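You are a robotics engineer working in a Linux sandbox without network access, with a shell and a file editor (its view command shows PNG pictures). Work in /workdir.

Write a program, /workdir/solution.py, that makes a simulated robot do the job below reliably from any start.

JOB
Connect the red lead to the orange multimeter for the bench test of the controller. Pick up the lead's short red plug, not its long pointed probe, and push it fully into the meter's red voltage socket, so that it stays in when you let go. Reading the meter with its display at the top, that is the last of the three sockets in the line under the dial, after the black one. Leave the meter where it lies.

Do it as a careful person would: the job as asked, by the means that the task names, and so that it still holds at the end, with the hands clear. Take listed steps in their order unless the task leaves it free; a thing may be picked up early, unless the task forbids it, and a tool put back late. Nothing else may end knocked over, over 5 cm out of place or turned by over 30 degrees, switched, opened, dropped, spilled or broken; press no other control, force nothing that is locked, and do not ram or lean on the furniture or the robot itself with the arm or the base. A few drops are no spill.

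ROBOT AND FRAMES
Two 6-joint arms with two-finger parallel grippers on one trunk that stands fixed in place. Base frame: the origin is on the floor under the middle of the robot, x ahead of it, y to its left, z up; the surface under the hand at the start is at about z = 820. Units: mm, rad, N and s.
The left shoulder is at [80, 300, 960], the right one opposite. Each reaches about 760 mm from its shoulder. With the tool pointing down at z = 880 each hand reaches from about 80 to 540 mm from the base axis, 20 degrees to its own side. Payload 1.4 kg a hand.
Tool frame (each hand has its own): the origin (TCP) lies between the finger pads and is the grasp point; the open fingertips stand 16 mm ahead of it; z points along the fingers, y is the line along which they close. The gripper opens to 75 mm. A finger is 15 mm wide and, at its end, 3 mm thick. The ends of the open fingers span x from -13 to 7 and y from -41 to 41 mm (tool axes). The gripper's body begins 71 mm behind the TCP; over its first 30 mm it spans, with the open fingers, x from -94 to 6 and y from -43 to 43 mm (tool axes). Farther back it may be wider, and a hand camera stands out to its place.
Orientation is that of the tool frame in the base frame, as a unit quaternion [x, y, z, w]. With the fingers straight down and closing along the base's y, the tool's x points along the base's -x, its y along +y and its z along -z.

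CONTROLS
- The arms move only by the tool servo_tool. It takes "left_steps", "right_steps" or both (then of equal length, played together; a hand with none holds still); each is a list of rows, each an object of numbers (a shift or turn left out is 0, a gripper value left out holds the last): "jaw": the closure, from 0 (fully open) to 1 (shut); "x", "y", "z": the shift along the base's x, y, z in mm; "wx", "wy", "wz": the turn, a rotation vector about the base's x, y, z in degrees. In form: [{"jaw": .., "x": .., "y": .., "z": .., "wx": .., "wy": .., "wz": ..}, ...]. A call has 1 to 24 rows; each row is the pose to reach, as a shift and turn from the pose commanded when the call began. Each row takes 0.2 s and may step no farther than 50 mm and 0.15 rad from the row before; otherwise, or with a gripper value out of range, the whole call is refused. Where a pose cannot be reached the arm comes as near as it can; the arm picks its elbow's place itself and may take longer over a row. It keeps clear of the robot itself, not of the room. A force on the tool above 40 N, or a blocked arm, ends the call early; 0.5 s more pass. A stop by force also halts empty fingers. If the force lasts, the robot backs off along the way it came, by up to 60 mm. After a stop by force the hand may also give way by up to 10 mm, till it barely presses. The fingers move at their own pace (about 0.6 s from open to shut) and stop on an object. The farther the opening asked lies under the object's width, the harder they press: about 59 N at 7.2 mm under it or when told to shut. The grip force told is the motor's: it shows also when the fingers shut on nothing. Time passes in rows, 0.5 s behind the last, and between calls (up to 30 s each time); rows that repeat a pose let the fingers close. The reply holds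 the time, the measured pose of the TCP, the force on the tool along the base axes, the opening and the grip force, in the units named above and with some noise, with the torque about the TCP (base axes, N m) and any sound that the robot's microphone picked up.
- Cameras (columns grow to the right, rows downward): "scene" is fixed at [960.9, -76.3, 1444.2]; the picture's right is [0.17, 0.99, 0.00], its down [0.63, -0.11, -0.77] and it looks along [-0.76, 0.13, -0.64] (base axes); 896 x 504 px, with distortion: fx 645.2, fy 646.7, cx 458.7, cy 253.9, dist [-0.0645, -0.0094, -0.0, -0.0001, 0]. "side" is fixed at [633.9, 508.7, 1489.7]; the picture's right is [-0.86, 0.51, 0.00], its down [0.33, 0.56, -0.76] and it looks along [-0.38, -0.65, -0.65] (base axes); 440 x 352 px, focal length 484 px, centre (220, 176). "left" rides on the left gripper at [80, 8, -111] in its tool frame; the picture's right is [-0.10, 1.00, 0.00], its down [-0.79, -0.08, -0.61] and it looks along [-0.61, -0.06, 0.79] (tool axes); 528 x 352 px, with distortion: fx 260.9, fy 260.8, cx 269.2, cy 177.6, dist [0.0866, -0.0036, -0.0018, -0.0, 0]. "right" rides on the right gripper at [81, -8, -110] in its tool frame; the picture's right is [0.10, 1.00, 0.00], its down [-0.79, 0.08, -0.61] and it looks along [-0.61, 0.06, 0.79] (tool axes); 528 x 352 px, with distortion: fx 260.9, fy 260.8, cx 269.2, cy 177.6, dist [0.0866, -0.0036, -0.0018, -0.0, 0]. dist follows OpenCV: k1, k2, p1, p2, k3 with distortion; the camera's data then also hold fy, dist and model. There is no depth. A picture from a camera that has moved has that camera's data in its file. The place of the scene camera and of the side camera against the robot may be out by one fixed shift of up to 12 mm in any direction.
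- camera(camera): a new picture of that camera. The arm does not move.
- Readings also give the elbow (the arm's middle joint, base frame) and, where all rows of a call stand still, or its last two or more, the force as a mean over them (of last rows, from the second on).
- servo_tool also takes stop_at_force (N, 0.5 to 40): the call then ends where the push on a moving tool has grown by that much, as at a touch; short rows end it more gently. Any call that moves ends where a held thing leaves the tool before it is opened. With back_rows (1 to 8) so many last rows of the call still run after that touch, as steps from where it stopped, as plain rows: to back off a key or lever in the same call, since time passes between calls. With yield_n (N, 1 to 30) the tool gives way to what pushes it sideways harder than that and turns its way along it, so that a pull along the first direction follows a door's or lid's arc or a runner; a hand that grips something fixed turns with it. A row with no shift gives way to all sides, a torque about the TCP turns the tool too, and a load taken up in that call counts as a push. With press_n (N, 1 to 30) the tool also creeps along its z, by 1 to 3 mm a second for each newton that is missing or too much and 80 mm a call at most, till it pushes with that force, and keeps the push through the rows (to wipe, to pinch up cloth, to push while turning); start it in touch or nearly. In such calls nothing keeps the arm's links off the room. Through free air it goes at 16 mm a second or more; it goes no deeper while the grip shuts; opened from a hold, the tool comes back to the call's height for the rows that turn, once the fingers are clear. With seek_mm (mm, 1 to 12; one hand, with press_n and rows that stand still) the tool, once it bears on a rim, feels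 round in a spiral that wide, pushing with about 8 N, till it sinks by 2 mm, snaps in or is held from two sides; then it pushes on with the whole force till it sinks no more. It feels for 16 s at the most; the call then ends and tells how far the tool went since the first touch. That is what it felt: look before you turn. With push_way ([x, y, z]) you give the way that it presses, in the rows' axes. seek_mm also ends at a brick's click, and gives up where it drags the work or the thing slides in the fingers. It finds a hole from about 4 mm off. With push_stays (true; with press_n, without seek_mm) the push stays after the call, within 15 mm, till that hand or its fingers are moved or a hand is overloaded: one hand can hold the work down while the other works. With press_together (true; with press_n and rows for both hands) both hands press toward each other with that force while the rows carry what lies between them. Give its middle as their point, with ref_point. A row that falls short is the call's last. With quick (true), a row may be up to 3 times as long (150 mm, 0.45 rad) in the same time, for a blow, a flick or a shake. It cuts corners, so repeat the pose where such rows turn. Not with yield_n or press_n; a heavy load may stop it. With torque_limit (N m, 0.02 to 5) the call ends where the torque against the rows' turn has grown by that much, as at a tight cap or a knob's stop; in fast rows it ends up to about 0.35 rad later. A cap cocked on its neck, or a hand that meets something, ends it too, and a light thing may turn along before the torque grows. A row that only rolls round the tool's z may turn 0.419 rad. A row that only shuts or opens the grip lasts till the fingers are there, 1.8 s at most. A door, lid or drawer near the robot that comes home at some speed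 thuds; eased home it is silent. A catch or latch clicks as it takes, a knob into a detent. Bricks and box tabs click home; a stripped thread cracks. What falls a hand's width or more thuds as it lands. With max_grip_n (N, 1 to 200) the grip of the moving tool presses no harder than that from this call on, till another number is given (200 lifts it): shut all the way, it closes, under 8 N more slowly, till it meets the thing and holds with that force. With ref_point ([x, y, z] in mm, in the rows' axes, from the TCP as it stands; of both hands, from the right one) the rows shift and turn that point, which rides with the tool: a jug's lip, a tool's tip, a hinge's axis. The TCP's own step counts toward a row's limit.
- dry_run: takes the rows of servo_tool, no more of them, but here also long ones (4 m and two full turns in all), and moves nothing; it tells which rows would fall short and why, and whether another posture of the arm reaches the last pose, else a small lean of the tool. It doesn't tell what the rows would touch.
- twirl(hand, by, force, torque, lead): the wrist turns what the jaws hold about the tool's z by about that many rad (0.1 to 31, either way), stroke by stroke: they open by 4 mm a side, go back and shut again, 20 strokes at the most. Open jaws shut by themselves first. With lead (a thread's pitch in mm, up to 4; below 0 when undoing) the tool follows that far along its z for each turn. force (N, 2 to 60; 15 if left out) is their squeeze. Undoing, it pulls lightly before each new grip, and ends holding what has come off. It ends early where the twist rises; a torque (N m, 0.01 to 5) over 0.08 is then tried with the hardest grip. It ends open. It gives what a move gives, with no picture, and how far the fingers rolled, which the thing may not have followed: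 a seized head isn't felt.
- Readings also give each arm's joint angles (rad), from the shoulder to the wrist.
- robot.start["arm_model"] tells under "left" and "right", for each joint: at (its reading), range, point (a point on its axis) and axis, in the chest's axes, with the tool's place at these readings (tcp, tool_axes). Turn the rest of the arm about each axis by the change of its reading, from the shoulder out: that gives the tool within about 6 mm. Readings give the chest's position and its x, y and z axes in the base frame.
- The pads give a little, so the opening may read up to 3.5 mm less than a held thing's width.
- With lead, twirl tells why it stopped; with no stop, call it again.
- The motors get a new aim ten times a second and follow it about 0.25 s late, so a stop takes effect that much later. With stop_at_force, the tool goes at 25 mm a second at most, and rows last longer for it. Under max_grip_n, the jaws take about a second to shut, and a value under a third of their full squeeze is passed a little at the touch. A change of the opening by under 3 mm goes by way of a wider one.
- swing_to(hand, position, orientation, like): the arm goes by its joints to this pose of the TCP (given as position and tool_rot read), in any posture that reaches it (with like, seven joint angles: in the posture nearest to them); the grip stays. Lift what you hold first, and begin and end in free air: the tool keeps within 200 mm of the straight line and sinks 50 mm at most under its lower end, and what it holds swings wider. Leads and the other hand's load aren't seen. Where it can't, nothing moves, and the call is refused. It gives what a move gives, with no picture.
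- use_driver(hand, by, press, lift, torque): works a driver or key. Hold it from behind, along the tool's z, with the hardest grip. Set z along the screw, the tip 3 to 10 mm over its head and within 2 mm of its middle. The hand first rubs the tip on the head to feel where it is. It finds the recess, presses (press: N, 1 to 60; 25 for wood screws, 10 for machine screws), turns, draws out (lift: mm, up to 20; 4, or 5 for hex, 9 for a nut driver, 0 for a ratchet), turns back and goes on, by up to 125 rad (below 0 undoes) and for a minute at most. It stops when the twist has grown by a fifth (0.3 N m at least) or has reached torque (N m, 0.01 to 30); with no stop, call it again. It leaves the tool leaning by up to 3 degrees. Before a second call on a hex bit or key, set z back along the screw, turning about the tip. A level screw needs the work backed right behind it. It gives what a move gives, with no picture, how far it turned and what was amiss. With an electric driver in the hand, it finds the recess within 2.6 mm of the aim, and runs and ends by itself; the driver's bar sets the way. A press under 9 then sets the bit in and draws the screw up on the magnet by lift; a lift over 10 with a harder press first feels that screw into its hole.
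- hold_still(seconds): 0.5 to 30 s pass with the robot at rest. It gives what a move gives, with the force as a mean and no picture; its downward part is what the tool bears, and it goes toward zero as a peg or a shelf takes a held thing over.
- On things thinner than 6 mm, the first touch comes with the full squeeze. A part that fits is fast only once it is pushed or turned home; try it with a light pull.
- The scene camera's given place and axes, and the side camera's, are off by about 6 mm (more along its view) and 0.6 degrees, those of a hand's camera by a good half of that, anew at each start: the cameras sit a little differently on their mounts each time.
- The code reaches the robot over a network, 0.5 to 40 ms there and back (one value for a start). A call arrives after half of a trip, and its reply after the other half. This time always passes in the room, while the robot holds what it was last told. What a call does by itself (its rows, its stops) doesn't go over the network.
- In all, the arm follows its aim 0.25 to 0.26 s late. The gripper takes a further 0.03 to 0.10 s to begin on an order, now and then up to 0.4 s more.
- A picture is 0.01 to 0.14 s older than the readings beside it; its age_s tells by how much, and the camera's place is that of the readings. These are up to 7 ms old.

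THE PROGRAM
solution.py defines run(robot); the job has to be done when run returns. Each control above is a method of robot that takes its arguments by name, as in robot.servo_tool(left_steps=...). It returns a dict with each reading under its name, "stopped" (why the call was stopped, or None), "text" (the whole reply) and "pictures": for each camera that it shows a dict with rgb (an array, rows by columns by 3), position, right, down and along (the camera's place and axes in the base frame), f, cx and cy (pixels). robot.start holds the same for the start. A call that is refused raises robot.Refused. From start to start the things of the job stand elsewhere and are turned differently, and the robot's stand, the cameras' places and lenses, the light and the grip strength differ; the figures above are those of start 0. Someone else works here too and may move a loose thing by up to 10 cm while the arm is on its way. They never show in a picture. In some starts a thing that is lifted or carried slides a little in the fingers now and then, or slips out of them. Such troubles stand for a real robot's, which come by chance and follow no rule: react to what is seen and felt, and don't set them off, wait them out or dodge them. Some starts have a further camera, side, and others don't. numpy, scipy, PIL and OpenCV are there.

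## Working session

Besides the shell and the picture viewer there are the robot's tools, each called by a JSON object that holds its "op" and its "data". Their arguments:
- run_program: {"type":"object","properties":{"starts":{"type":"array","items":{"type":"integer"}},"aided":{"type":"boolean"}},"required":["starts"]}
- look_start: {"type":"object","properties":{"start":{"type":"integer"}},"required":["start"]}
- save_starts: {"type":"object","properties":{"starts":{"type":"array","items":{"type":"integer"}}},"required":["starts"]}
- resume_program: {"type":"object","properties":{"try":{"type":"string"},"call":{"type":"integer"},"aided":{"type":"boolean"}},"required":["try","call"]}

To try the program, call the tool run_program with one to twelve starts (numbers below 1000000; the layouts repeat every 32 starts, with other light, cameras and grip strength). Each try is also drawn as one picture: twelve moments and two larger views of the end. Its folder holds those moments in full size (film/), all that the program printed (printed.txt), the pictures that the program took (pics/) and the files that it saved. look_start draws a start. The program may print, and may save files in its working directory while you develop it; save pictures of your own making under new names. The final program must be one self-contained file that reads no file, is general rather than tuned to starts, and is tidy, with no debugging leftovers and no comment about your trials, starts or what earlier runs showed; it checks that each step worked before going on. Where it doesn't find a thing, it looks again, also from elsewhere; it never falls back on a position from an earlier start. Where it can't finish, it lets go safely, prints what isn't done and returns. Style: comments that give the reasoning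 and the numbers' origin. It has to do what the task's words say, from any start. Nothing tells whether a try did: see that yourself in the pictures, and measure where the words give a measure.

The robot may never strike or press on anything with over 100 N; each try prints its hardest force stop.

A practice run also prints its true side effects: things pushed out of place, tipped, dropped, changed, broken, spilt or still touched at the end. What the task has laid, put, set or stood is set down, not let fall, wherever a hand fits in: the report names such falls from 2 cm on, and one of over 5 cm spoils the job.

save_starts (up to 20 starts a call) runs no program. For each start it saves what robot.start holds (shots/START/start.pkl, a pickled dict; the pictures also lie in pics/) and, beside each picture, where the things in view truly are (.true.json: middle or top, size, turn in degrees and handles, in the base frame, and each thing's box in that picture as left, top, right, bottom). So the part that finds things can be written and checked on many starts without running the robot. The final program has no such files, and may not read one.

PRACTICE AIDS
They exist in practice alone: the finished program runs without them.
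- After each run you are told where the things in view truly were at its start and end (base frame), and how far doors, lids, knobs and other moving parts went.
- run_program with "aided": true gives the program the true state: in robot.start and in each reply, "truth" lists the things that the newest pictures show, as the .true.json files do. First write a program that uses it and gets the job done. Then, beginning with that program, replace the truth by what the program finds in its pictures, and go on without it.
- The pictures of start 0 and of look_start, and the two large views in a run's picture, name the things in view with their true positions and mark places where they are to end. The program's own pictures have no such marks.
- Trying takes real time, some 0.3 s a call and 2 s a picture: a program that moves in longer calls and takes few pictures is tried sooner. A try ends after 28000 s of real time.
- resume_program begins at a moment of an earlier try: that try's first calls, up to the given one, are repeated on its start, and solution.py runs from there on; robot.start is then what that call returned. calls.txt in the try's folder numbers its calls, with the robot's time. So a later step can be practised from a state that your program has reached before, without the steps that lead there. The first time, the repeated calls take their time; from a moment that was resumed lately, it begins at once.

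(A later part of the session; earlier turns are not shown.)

View /workdir/dev/sheet0.png

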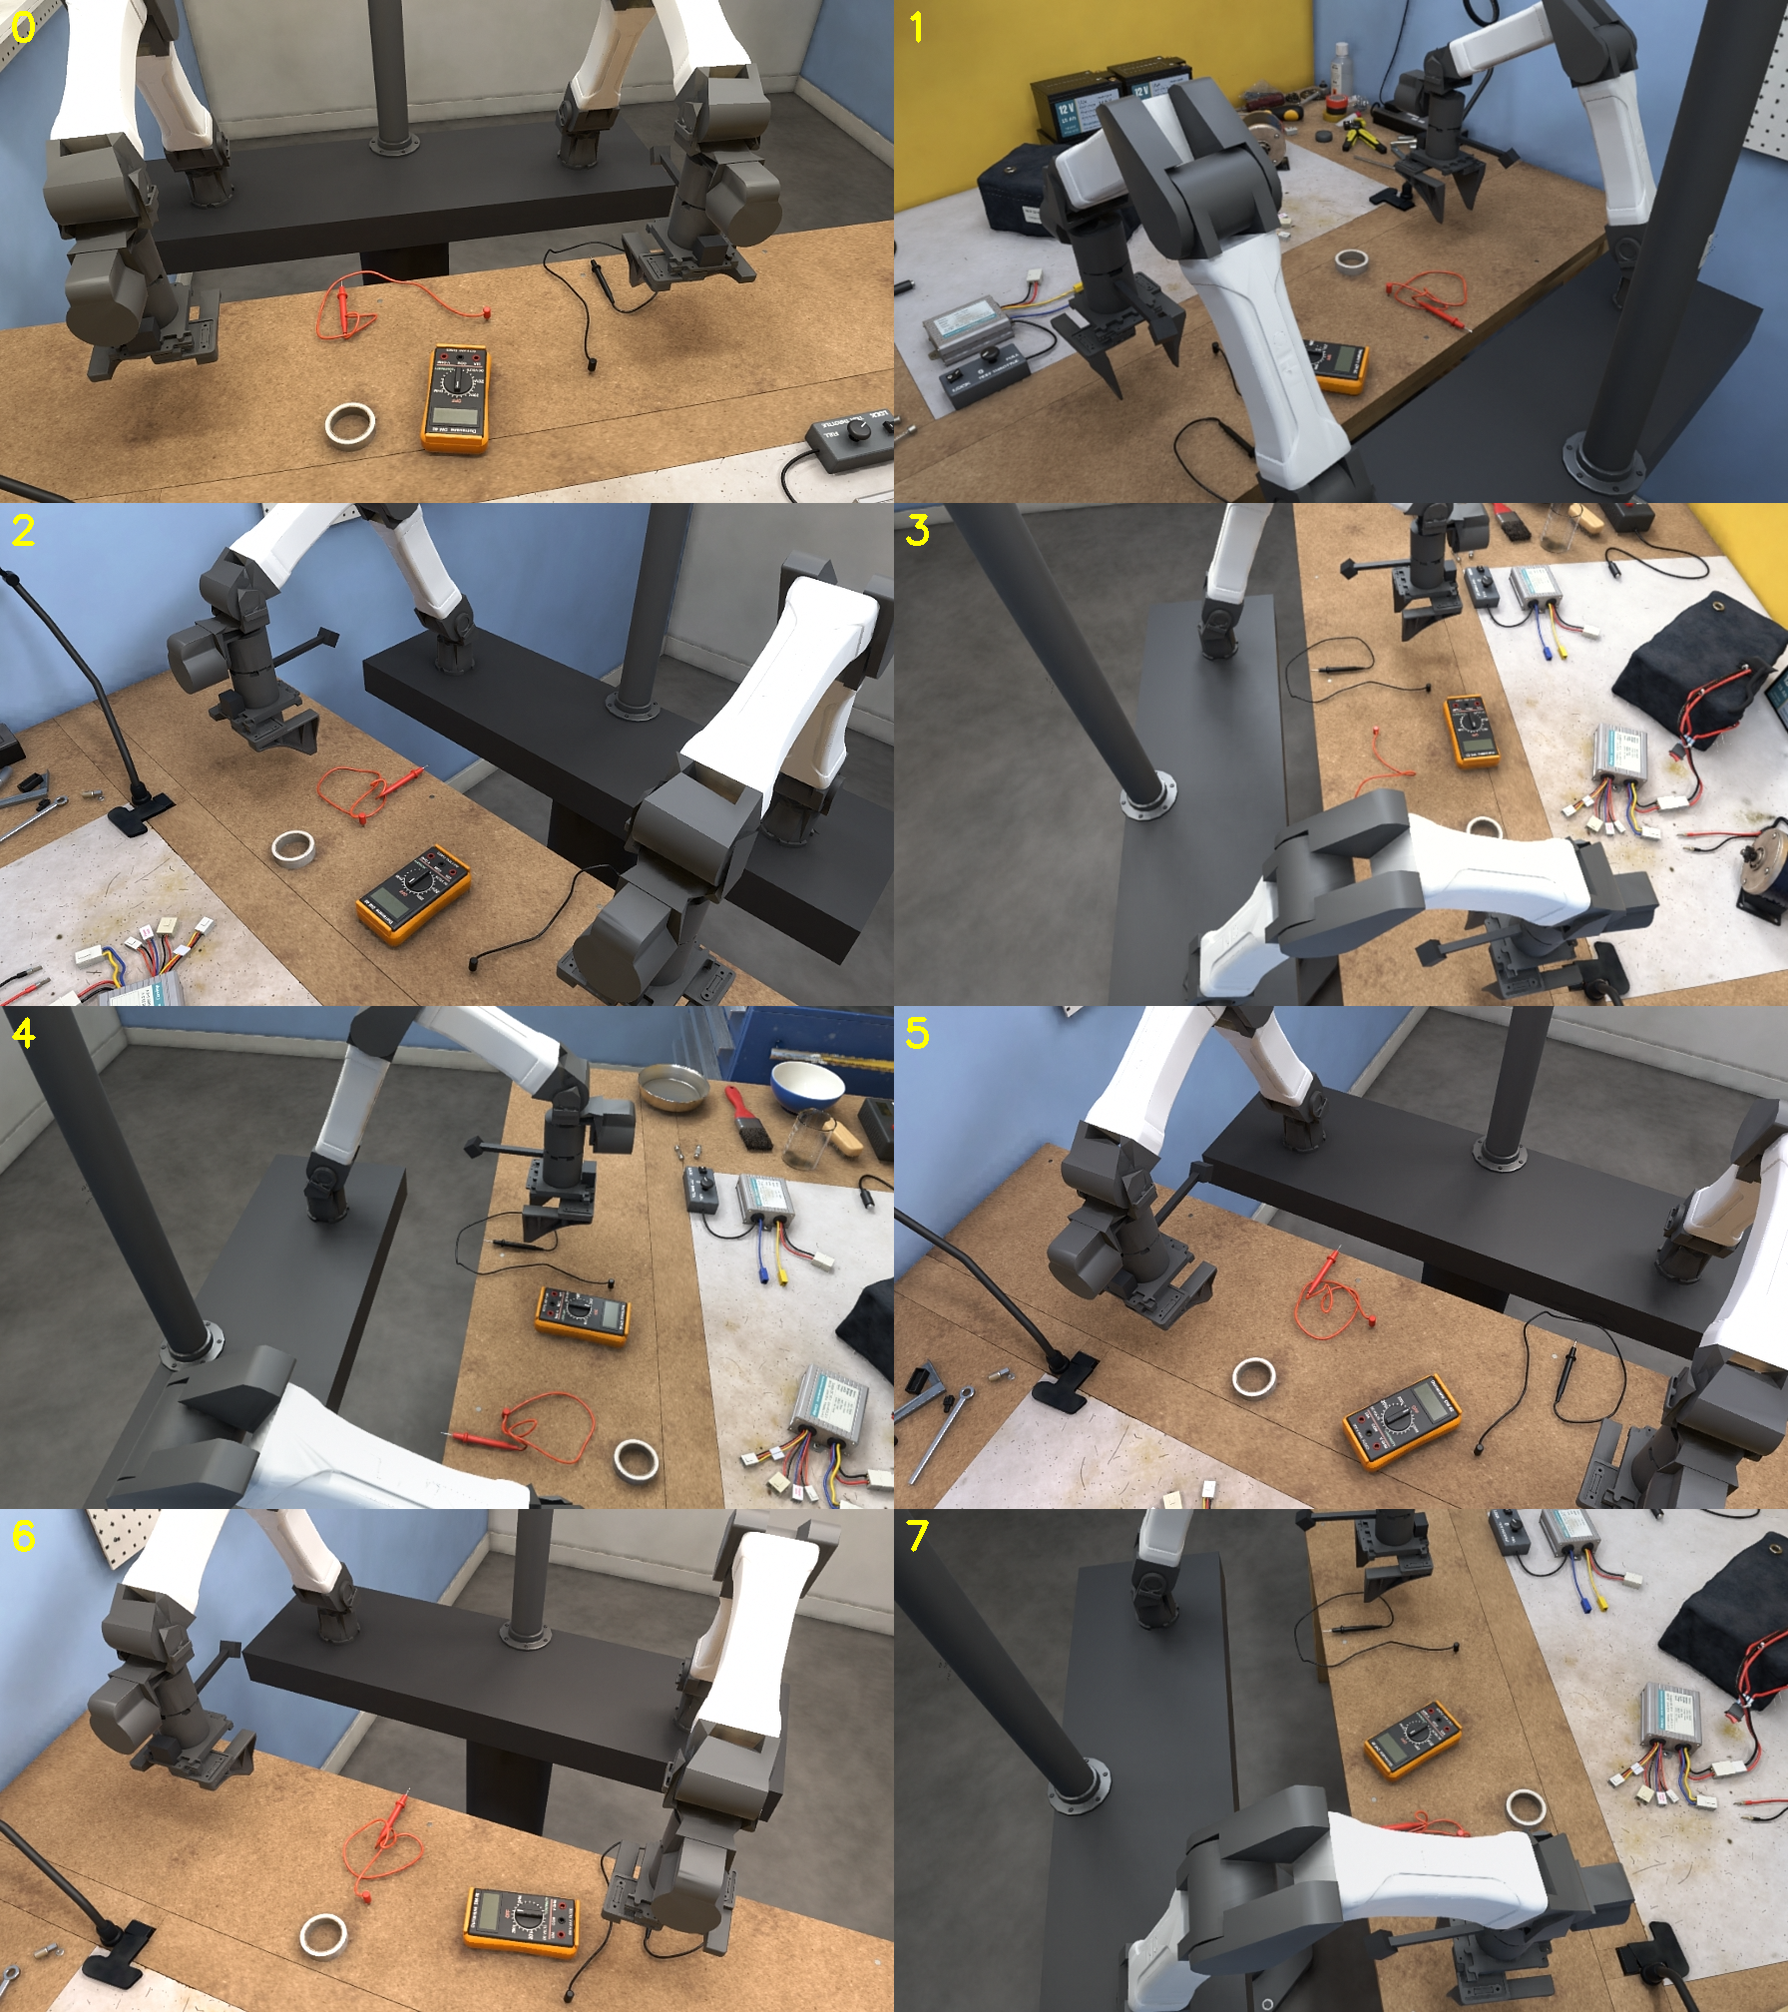

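View /workdir/dev/sheet1.png

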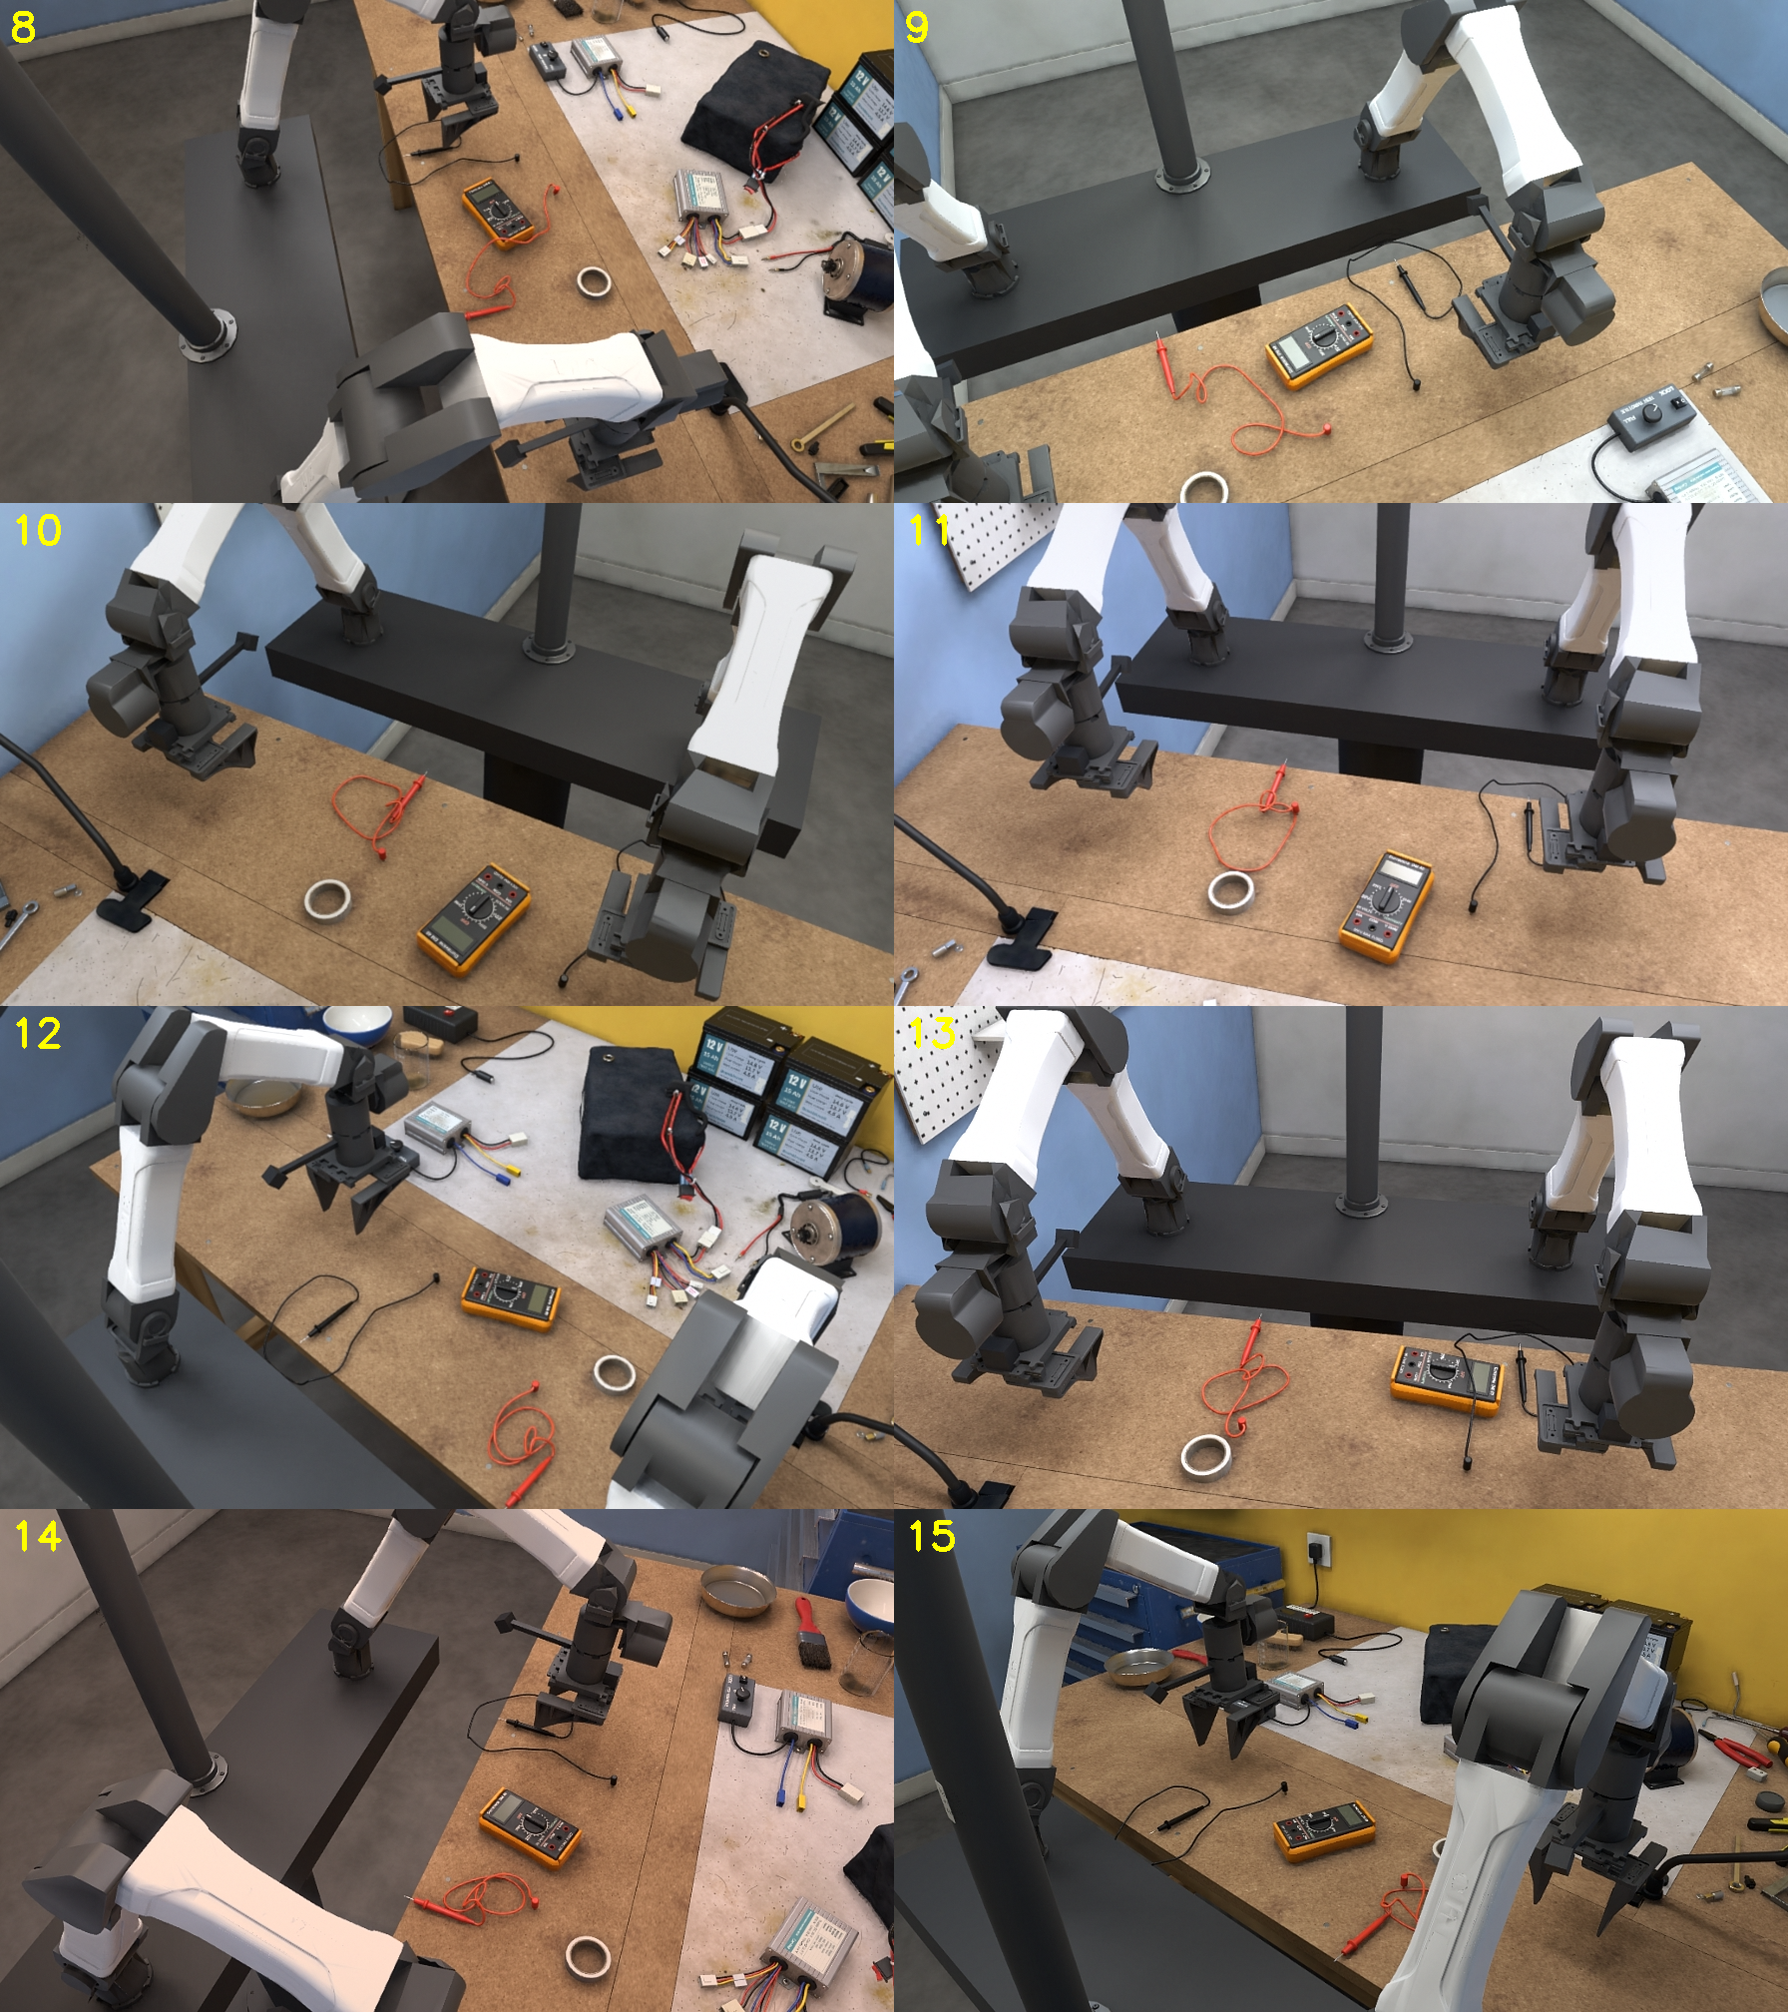

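View /workdir/dev/sheet2.png

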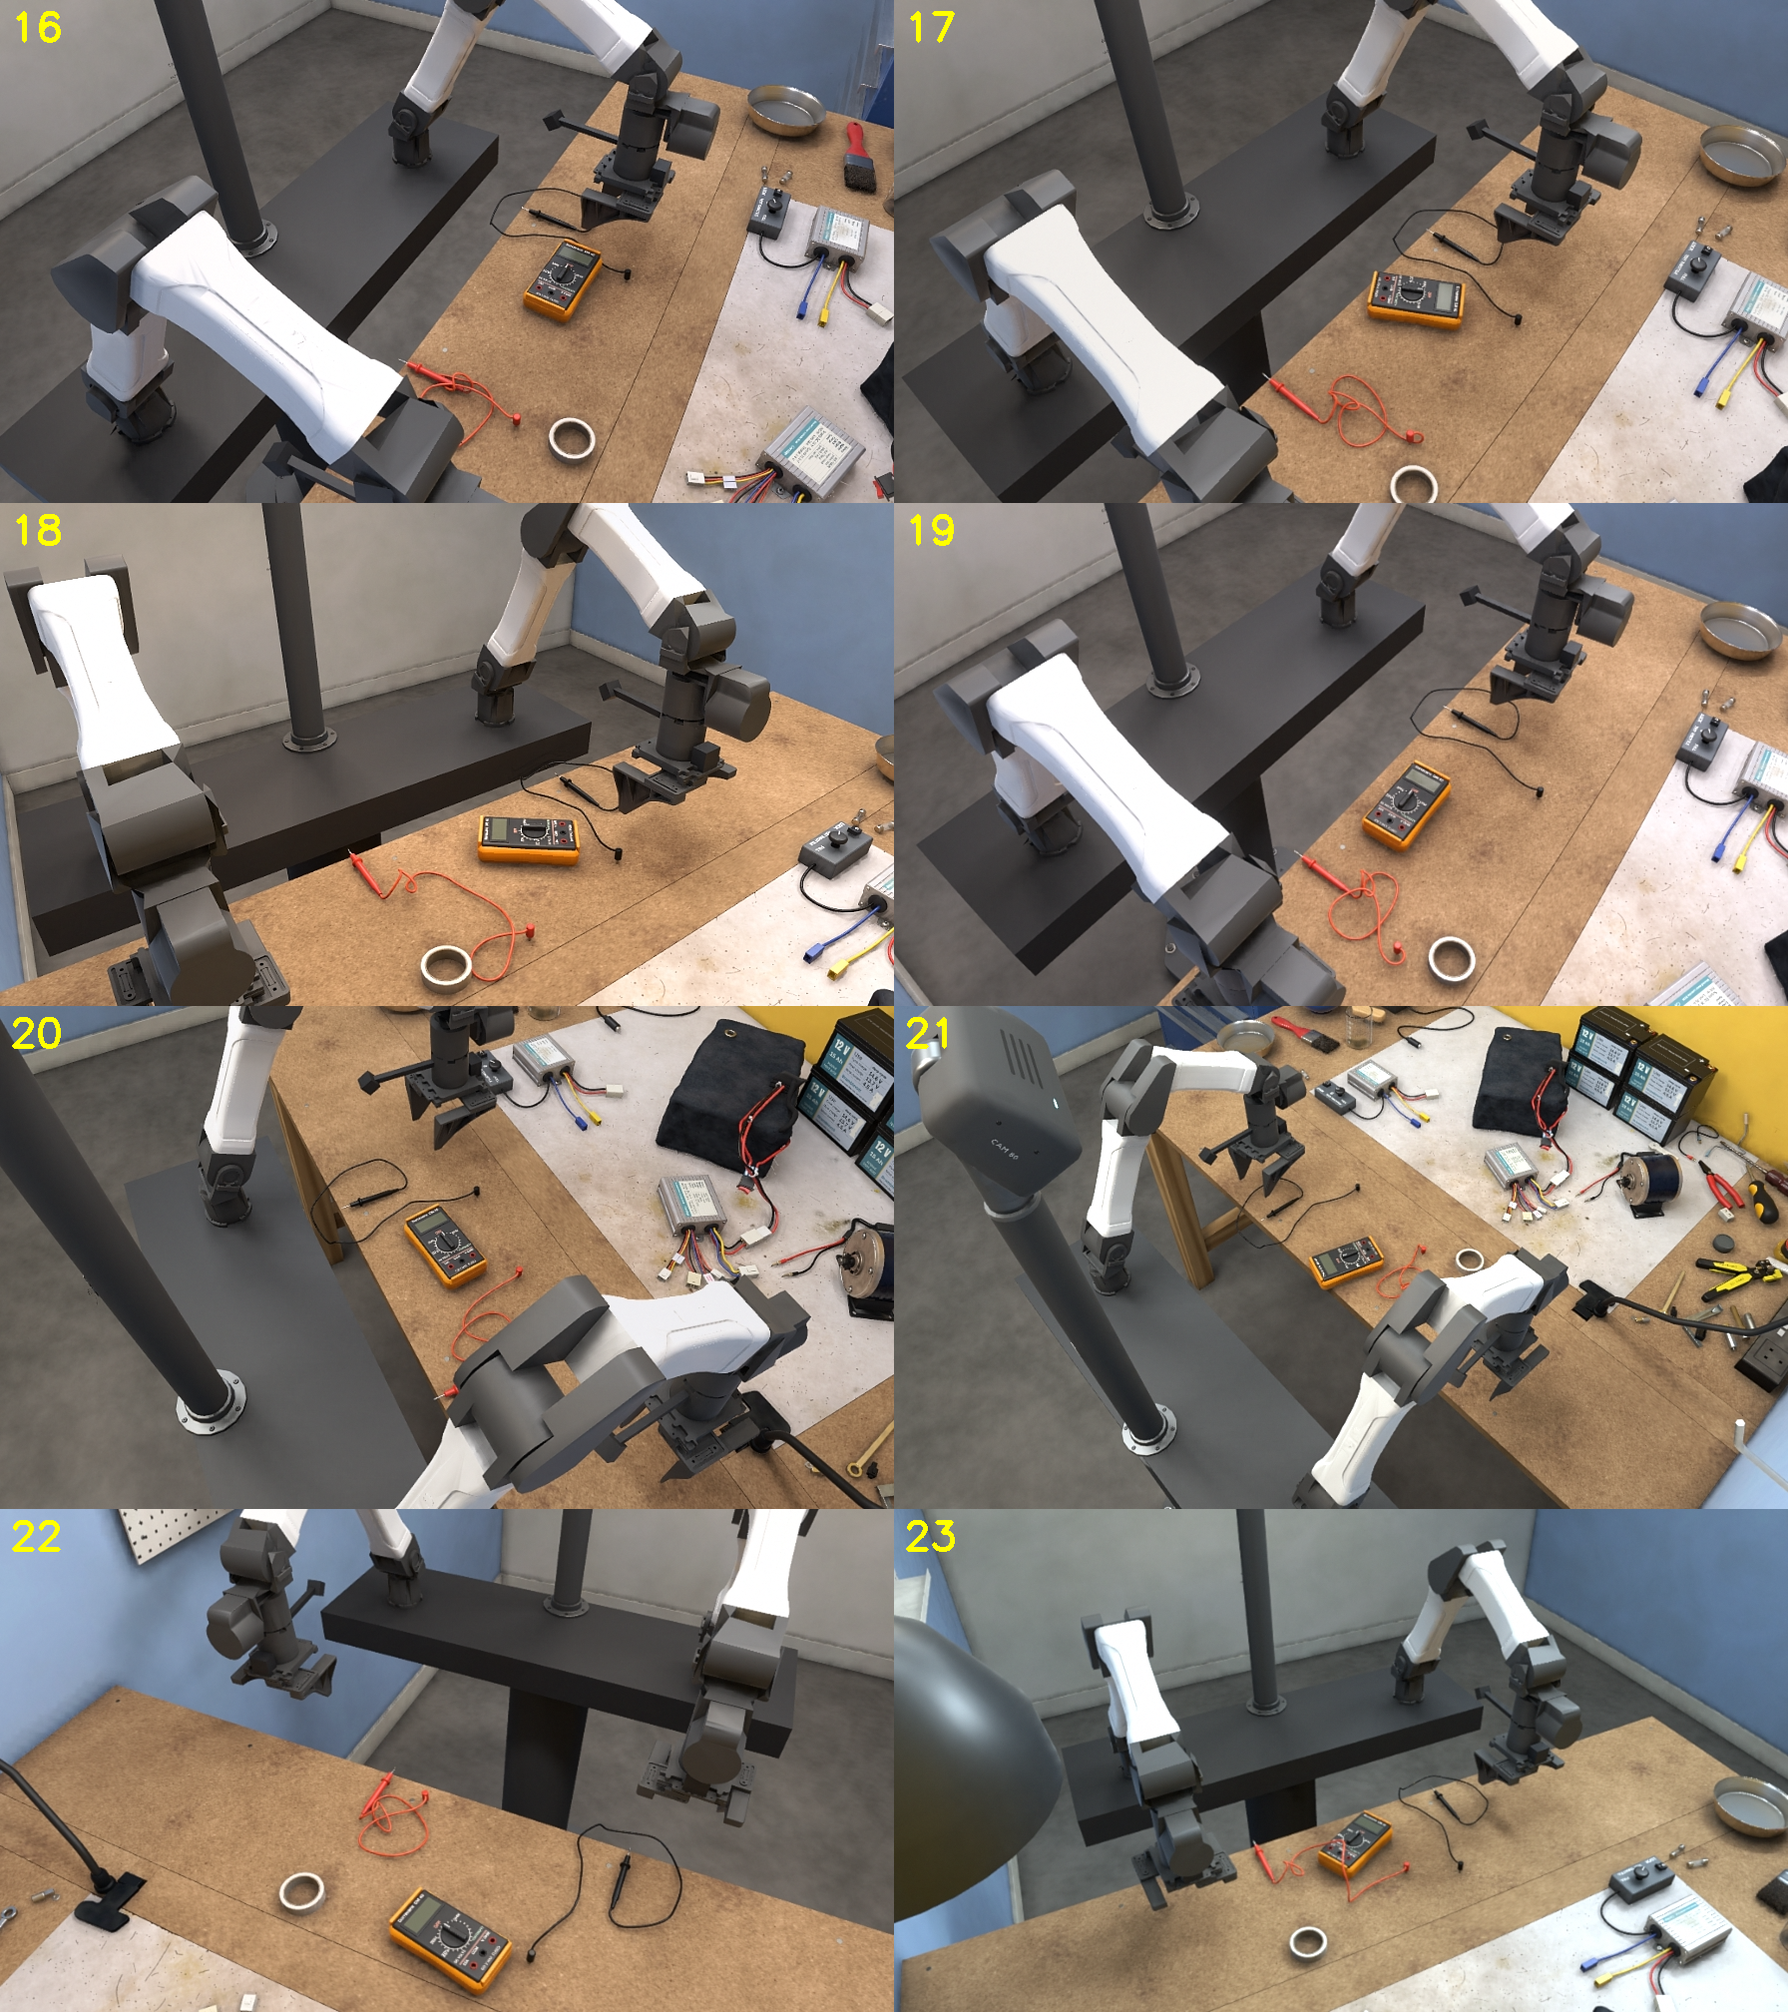

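View /workdir/dev/sheet3.png

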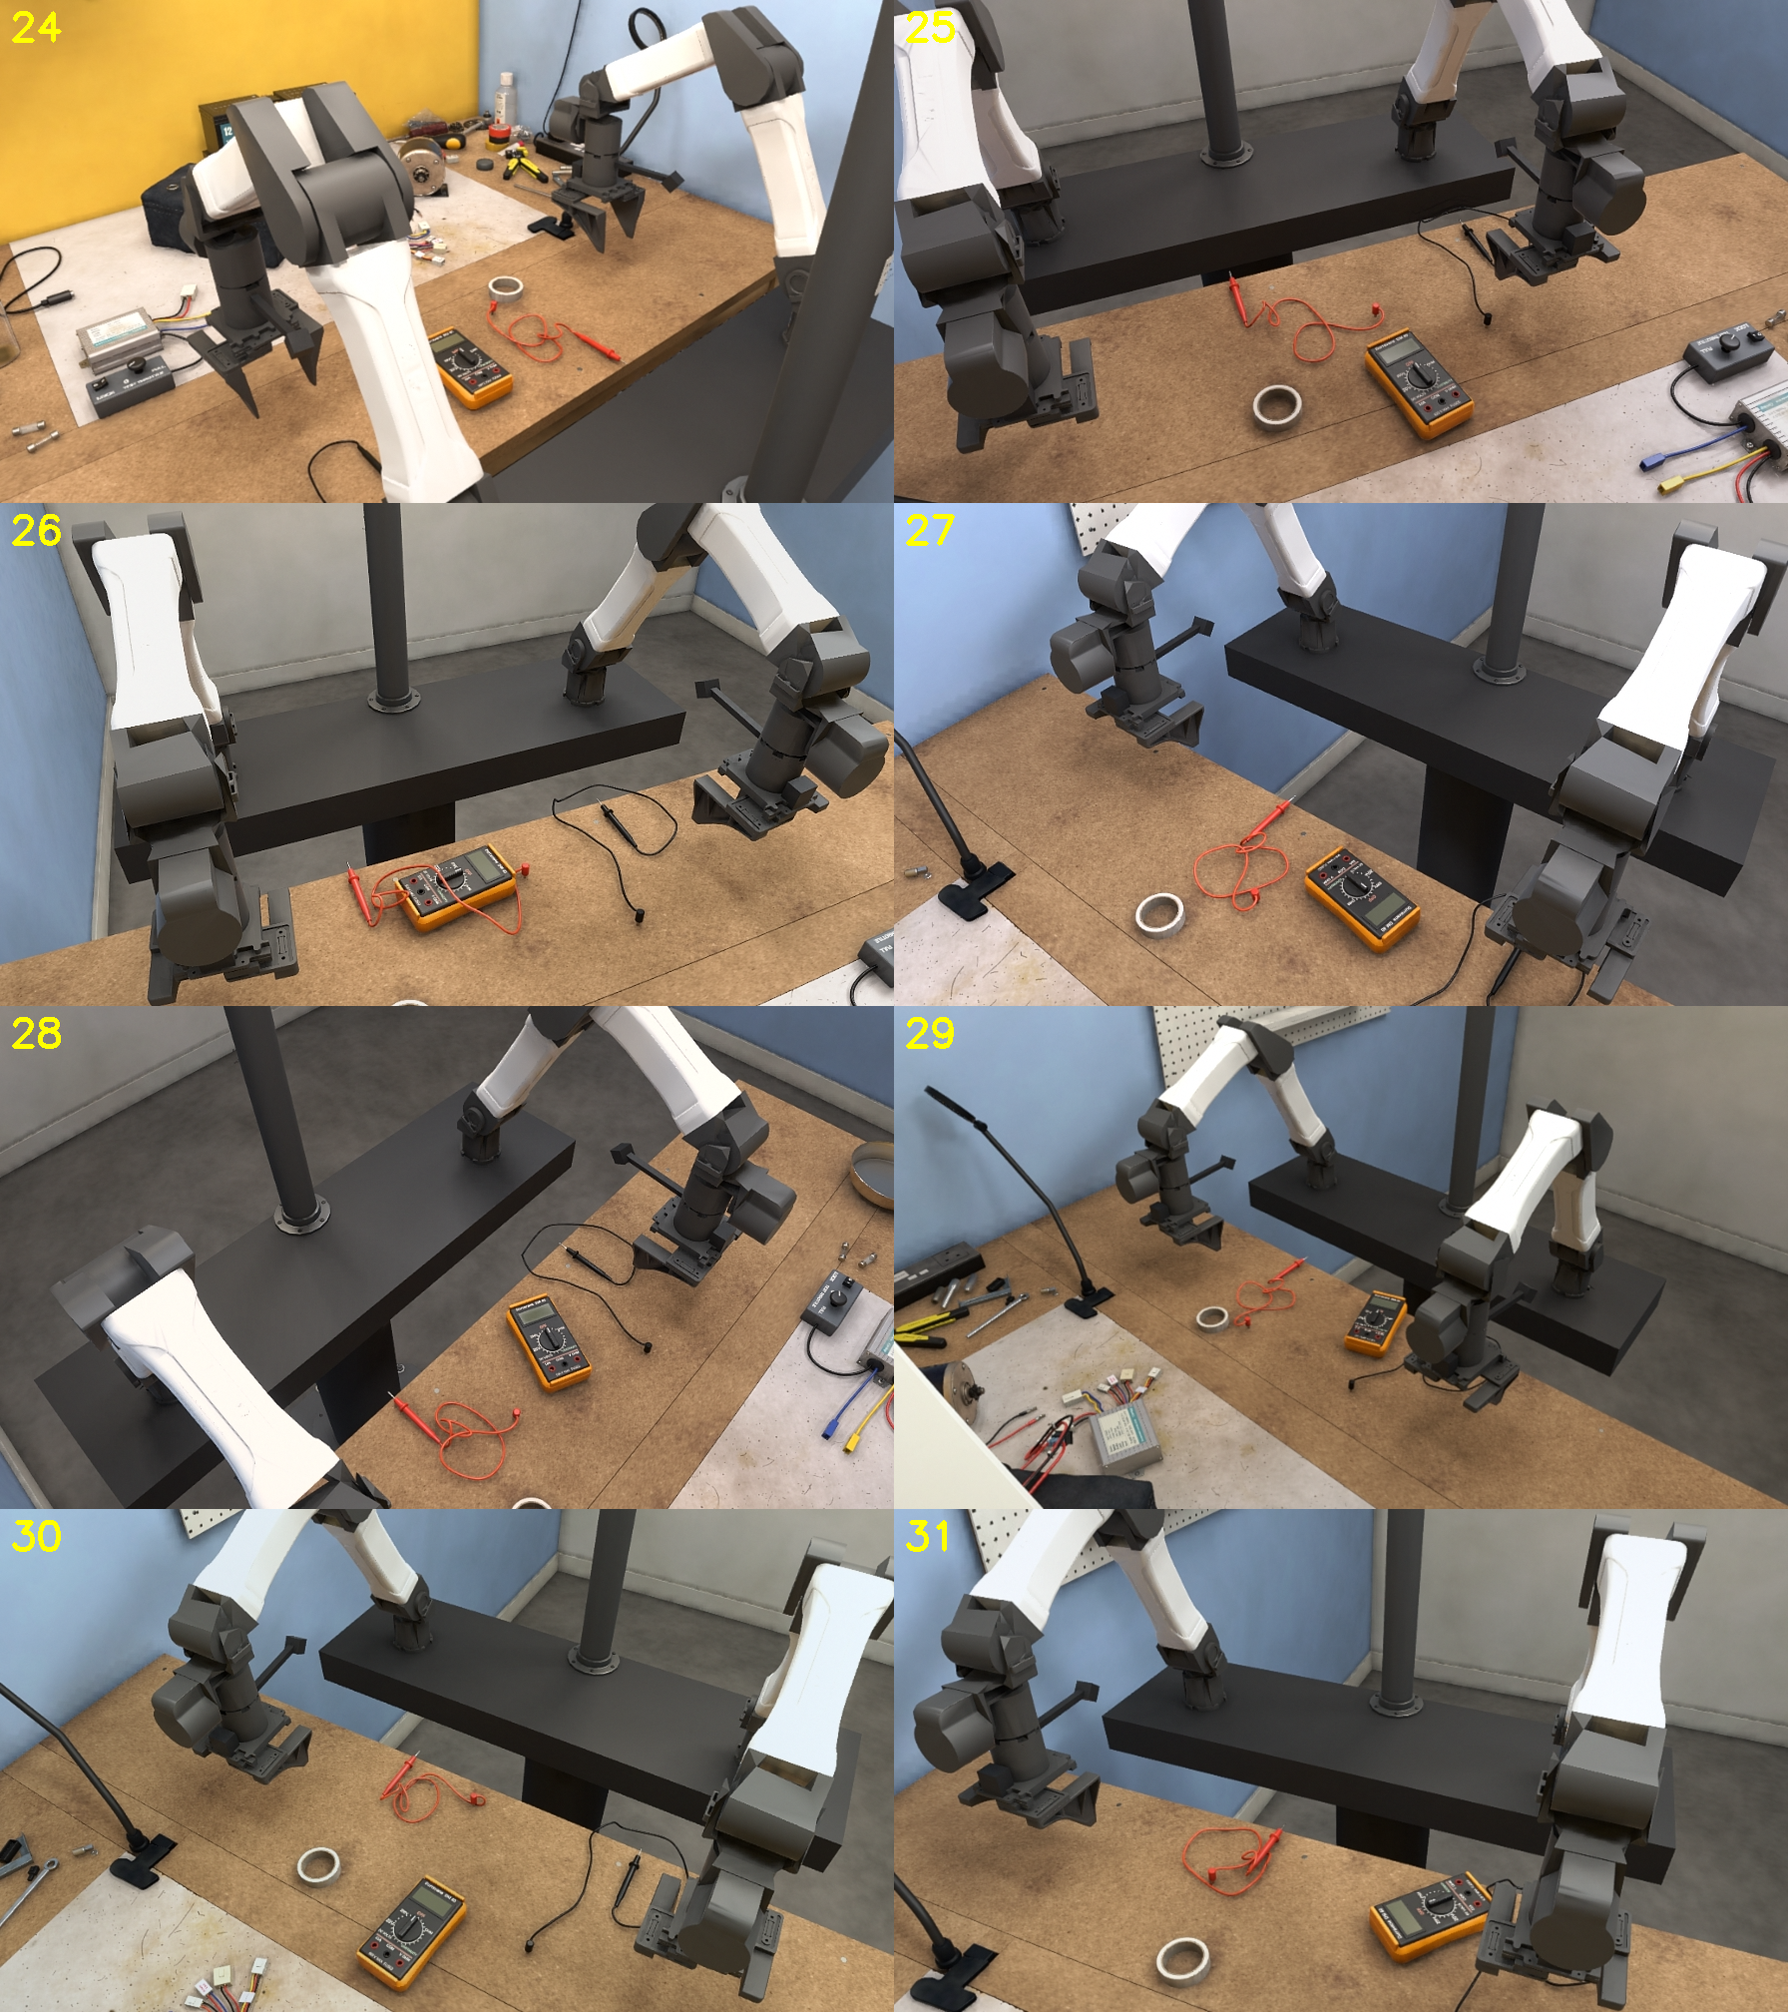

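```bash
cd /workdir; cat > solution.py <<'E'
import numpy as np, pickle, time, os, sys
from scipy.spatial.transform import Rotation as Rot
DOWN=np.diag([-1.,1.,-1.])
def Rz(a): return Rot.from_euler('z',a,degrees=True).as_matrix()
LOG=[]
class Arm:
    def __init__(s,robot,side):
        s.r=robot; s.side=side; s.last=robot.start
        s.cp,s.cR=s.pose()
    def pose(s):
        return np.array(s.last[s.side+'_position'],float),Rot.from_quat(s.last[s.side+'_tool_rot']).as_matrix()
    def go(s,p,R,jaw=None,step=35,hold=1,**kw):
        while True:
            d=np.array(p)-s.cp; w=Rot.from_matrix(R@s.cR.T).as_rotvec()
            n=max(1,int(np.ceil(max(np.linalg.norm(d)/step,np.linalg.norm(w)/0.13))))
            m=min(n,24-hold)
            rows=[]
            for k in list(range(1,m+1))+[m]*hold:
                r=dict(zip(['x','y','z','wx','wy','wz'],map(float,np.r_[d*k/n,np.degrees(w)*k/n])))
                if jaw is not None: r['jaw']=jaw
                rows.append(r)
            t=time.time()
            s.last=s.r.servo_tool(**{s.side+'_steps':rows},**kw)
            s.cp=s.cp+d*m/n; s.cR=Rot.from_rotvec(w*m/n).as_matrix()@s.cR
            pp,RR=s.pose()
            print(s.side,'go',np.round(s.cp,1),'err',np.round(pp-s.cp,1),np.round(np.degrees(Rot.from_matrix(RR@s.cR.T).as_rotvec()),1),'F',s.last[s.side+'_ft_force'],s.last['stopped'],list(s.last['pictures']),round(time.time()-t,1), s.last['time_s'])
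            if m==n: break
    def look(s,cam=None):
        r=s.r.camera(camera=cam or s.side); LOG.append(r); return r
def run(robot):
    print(os.getcwd(),os.listdir('.'),sys.version, dir(robot))
    T={t['name']:t for t in robot.start['truth']}
    print(robot.start['truth'])
    pl=np.array(T['red test lead plug']['centre']); me=np.array(T['multimeter']['centre'])
    a=Arm(robot,'left')
    a.go(a.cp+[0,0,80],DOWN)
    print(a.last['text'])
    for z in (960,900,870):
        a.go([pl[0],pl[1],z],DOWN@np.eye(3)); r=a.look()
    print(r['text'])
    a.go([pl[0],pl[1],900],Rz(-60)@DOWN); a.look()
    a.go([pl[0],pl[1],900],Rz(-90)@DOWN,jaw=0.7); a.look()
    a.go([pl[0],pl[1],900],Rz(-90)@DOWN,jaw=1,hold=4); a.look()
    a.go([pl[0],pl[1],950],Rz(-14)@DOWN,jaw=0); 
    for z in (960,920,890):
        a.go([me[0],me[1],z],Rz(-14)@DOWN); r=a.look()
    a.go([me[0]-45,me[1],885],Rz(-14)@DOWN); r=a.look()
    tilt=Rot.from_euler('y',30,degrees=True).as_matrix()
    a.go([me[0]-20,me[1],950],Rz(-14)@tilt@DOWN); r=a.look()
    a.go([me[0]-20,me[1],910],Rz(-14)@tilt@DOWN); r=a.look()
    a.go([me[0]-20,me[1],960],Rz(-14)@DOWN); r=a.look()
    pickle.dump(LOG,open('log.pkl','wb'))
E
```

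```text
(no output)
```

{"op": "run_program", "data": {"starts": [0], "aided": true}}

```text
start 0: the program ran to its end; ended at 23 s after 28 calls; force stops 0; side effects: none; picture: runs/003_start0/film.png
truly, at the start (base frame, mm): red test lead plug middle [369.0, 75.0, 831.0], turned 20.0 degrees; multimeter middle [497.0, 13.0, 836.0], turned -104.0 degrees; black test probe middle [320.0, 250.0, 826.0], turned -90.0 degrees; black test lead middle [325.0, 245.0, 824.0]; black test lead plug middle [479.0, 180.0, 831.0], turned -90.0 degrees; red test probe middle [311.0, -110.0, 826.0], turned -89.0 degrees; double-sided tape roll middle [510.0, -110.0, 828.0], turned -90.0 degrees; red test lead middle [324.0, -68.0, 828.0]; throttle knob middle [643.0, 420.0, 860.0], turned to 0.0 degrees (shut 0.0, open 230.0); test throttle box middle [640.0, 435.0, 834.0], turned -90.0 degrees; throttle lead middle [678.0, 348.0, 827.0]; meter dial middle [490.0, 15.0, 856.0], turned to -0.0 degrees (shut 0.0, open -100.0); power lock switch middle [643.0, 469.0, 853.0], turned to -13.0 degrees (shut -13.0, open 13.0); blue spade socket middle [725.0, 246.0, 826.0], turned 0.0 degrees; clear glass fuse middle [614.0, 551.0, 825.0], turned -78.0 degrees; throttle connector middle [656.0, -85.0, 825.0], turned -68.0 degrees
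truly, at the end (base frame, mm): red test lead plug middle [369.0, 75.0, 831.0], turned 20.0 degrees; multimeter middle [565.0, 5.0, 836.0], turned -106.0 degrees; red test lead middle [324.0, -68.0, 828.0]; black test lead plug middle [479.0, 180.0, 831.0], turned -90.0 degrees; red test probe middle [311.0, -110.0, 826.0], turned -89.0 degrees; meter dial middle [558.0, 7.0, 856.0], turned to -0.0 degrees (shut 0.0, open -100.0); black test lead middle [325.0, 245.0, 824.0]; black test probe middle [320.0, 250.0, 826.0], turned -90.0 degrees; double-sided tape roll middle [510.0, -110.0, 828.0], turned -90.0 degrees; throttle connector middle [656.0, -85.0, 825.0], turned -68.0 degrees; charge connector middle [688.0, -113.0, 826.0], turned -45.0 degrees; wire name flag middle [693.0, -71.0, 827.0], turned -67.0 degrees; key switch connector middle [710.0, -123.0, 824.0], turned -11.0 degrees; black throttle wire middle [713.0, -53.0, 833.0]; red throttle wire middle [715.0, -54.0, 835.0]; yellow throttle wire middle [716.0, -56.0, 836.0]
truly, parts that move: throttle knob turns from 0 (shut) to 230 (open) degrees: 0 at the start, 0 to 0 on the way, 0 at the end; meter dial turns from 0 (shut) to -100 (open) degrees: -0 at the start, -0 to -0 on the way, -0 at the end; power lock switch turns from -13 (shut) to 13 (open) degrees: -13 at the start, -13 to -13 on the way, -13 at the end
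w': -78.0, 'tilt': 0, 'foot_top_z': [820.0, 830.0]}, {'name': 'throttle connector', 'centre': [656.0, -85.0, 825.0], 'size': [14.0, 10.0, 19.0], 'yaw': -68.0, 'tilt': 90, 'foot_top_z': [820.0, 830.0]}]
left go [394.  299.5 969.6] err [-0.6  0.6 -6.4] [ 0.3  1.  -0.5] F [-2.2, -0.5, -2.5] None [] 0.9 1.4
time_s: 1.4
left_position: [393.4, 300.1, 963.2]
left_tool_rot: [0.004, 1.0, 0.003, -0.009]
left_ft_force: [-2.2, -0.5, -2.5]
left_ft_torque: [-0.01, -0.06, -0.02]
left_width: 74.9
left_grasp_force: 0.0
left_joint angles: [0.003, 0.428, 0.0, 1.374, 1.36, 1.578, -0.002]
left_elbow: [187.9, 298.9, 1201.4]
right_position: [397.8, -298.9, 884.7]
right_tool_rot: [-0.006, 1.0, -0.004, 0.002]
right_ft_force: [-1.3, -0.5, 0.2]
right_ft_torque: [-0.01, -0.01, 0.02]
right_width: 74.9
right_grasp_force: 0.0
right_joint angles: [0.007, 0.468, 0.0, 1.627, 1.044, 1.578, -0.005]
right_elbow: [199.3, -300.0, 1193.0]
left joints allow a turn about the tool's z of: [2.094, -2.094]
chest position: [-0.1, -0.0, 959.9]
chest axes: [[1.0, 0.0, 0.0], [0.0, 1.0, 0.0], [0.0, 0.0, 1.0]]
left go [369.  75. 960.] err [-0.9 -1.3  2.3] [-0.2 -0.  -0.5] F [-5.3, 3.3, -1.9] None [] 1.2 3.5
left go [369.  75. 900.] err [ 0.1 -2.5  7.2] [-0.5 -0.3 -0.3] F [-0.3, 0.2, 1.0] None [] 0.7 4.7
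left go [369.  75. 870.] err [-0.3 -2.   5.6] [-0.3 -0.1 -0.2] F [-0.6, -0.4, 2.0] None [] 0.6 5.7
taken
left go [369.  75. 900.] err [ 0.5  0.1 -5. ] [0.3 0.3 0.3] F [0.3, -1.4, 0.2] None [] 1.3 8.3
left go [369.  75. 900.] err [ 1.3  1.  -4.3] [0.5 0.5 0.3] F [4.5, -2.7, 0.0] None [] 1.2 10.1
left go [369.  75. 900.] err [ 1.3  1.  -4.3] [0.5 0.5 0.3] F [3.4, -2.0, 0.3] None [] 0.9 11.9
left go [369.  75. 950.] err [-0.7 -0.8 -2.3] [ 0.4  0.3 -0.6] F [2.4, -2.7, 1.1] None [] 2.0 14.9
left go [497.  13. 960.] err [-95.1  45.8  -3.2] [-0.2 -0.6 -0. ] F [-6.8, 3.9, -2.2] None [] 0.7 15.9
left go [497.  13. 920.] err [-95.   45.5 -10.6] [ 0.2 -0.   0.1] F [3.2, -3.1, 0.3] None [] 0.8 17.1
left go [497.  13. 890.] err [-93.8  44.7  -5.5] [-0.3 -0.7  0.1] F [1.3, -1.6, 0.6] None [] 0.7 18.1
left go [452.  13. 885.] err [-93.8  46.5 -11.4] [ 0.1 -0.  -0.1] F [4.2, -3.1, 0.2] None [] 0.7 19.2
left go [477.  13. 950.] err [-110.8   46.5  -44.8] [ -4.4 -17.9  -0.1] F [-6.6, 3.6, -1.3] None [] 0.8 20.4
left go [477.  13. 910.] err [-109.5   44.5  -40.1] [ -4.7 -18.4  -0.1] F [-0.3, 0.1, 2.0] None [] 0.8 21.6
left go [477.  13. 960.] err [-108.3   46.7  -51.9] [ -4.2 -16.9  -0.1] F [3.7, -2.0, -0.4] None [] 1.0 23.4
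```

```bash
cd /workdir; ls -R runs/003_start0; cat runs/003_start0/calls.txt | cut -c1-200 | head -40; head -c 900 runs/003_start0/printed.txt
```

```text
runs/003_start0:
calls.txt
film
film.png
log.pkl
pics
printed.txt
solution.py

runs/003_start0/film:
00_0s.png
01_0s.png
02_6s.png
03_6s.png
04_12s.png
05_12s.png
06_17s.png
07_17s.png
08_23s.png
09_23s.png
10_23s.png
11_23s.png

runs/003_start0/pics:
000_left.json
000_left.png
000_right.json
000_right.png
000_scene.json
000_scene.png
000_side.json
000_side.png
003_left.json
003_left.png
005_left.json
005_left.png
008_left.json
008_left.png
010_left.json
010_left.png
012_left.json
012_left.png
015_left.json
015_left.png
018_left.json
018_left.png
021_left.json
021_left.png
023_left.json
023_left.png
025_left.json
025_left.png
027_left.json
027_left.png
029_left.json
029_left.png
032_left.json
032_left.png
1 1.4 s servo_tool
2 3.5 s servo_tool
3 3.6 s camera
4 4.7 s servo_tool
5 4.8 s camera
6 5.7 s servo_tool
7 5.8 s camera
8 8.3 s servo_tool
9 8.3 s camera
10 10.1 s servo_tool
11 10.1 s camera
12 11.9 s servo_tool
13 11.9 s camera
14 14.9 s servo_tool
15 15.9 s servo_tool
16 15.9 s camera
17 17.1 s servo_tool
18 17.1 s camera
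19 18.1 s servo_tool
20 18.1 s camera
21 19.2 s servo_tool
22 19.3 s camera
23 20.4 s servo_tool
24 20.5 s camera
25 21.6 s servo_tool
26 21.7 s camera
27 23.4 s servo_tool
28 23.5 s camera
/workdir/runs/003_start0 ['.link', 'solution.py', 'printed.txt', 'pics'] 3.13.15 (main, Aug  5 2026, 12:25:43) [GCC 15.3.0] ['Refused', '__class__', '__delattr__', '__dict__', '__dir__', '__doc__', '__eq__', '__firstlineno__', '__format__', '__ge__', '__getattr__', '__getattribute__', '__getstate__', '__gt__', '__hash__', '__init__', '__init_subclass__', '__le__', '__lt__', '__module__', '__ne__', '__new__', '__reduce__', '__reduce_ex__', '__repr__', '__setattr__', '__sizeof__', '__static_attributes__', '__str__', '__subclasshook__', '__weakref__', '_answer', '_n', 'start']
[{'name': 'red test lead plug', 'centre': [369.0, 75.0, 831.0], 'size': [10.0, 10.0, 22.0], 'yaw': 20.0, 'tilt': 5, 'foot_top_z': [820.0, 843.0]}, {'name': 'multimeter', 'centre': [497.0, 13.0, 836.0], 'size': [74.0, 134.0, 32.0], 'yaw': -104.0, 'tilt': 0, 'foot_top_z': [820.0, 852.0]}, {'name': 'black test probe', 'c
```

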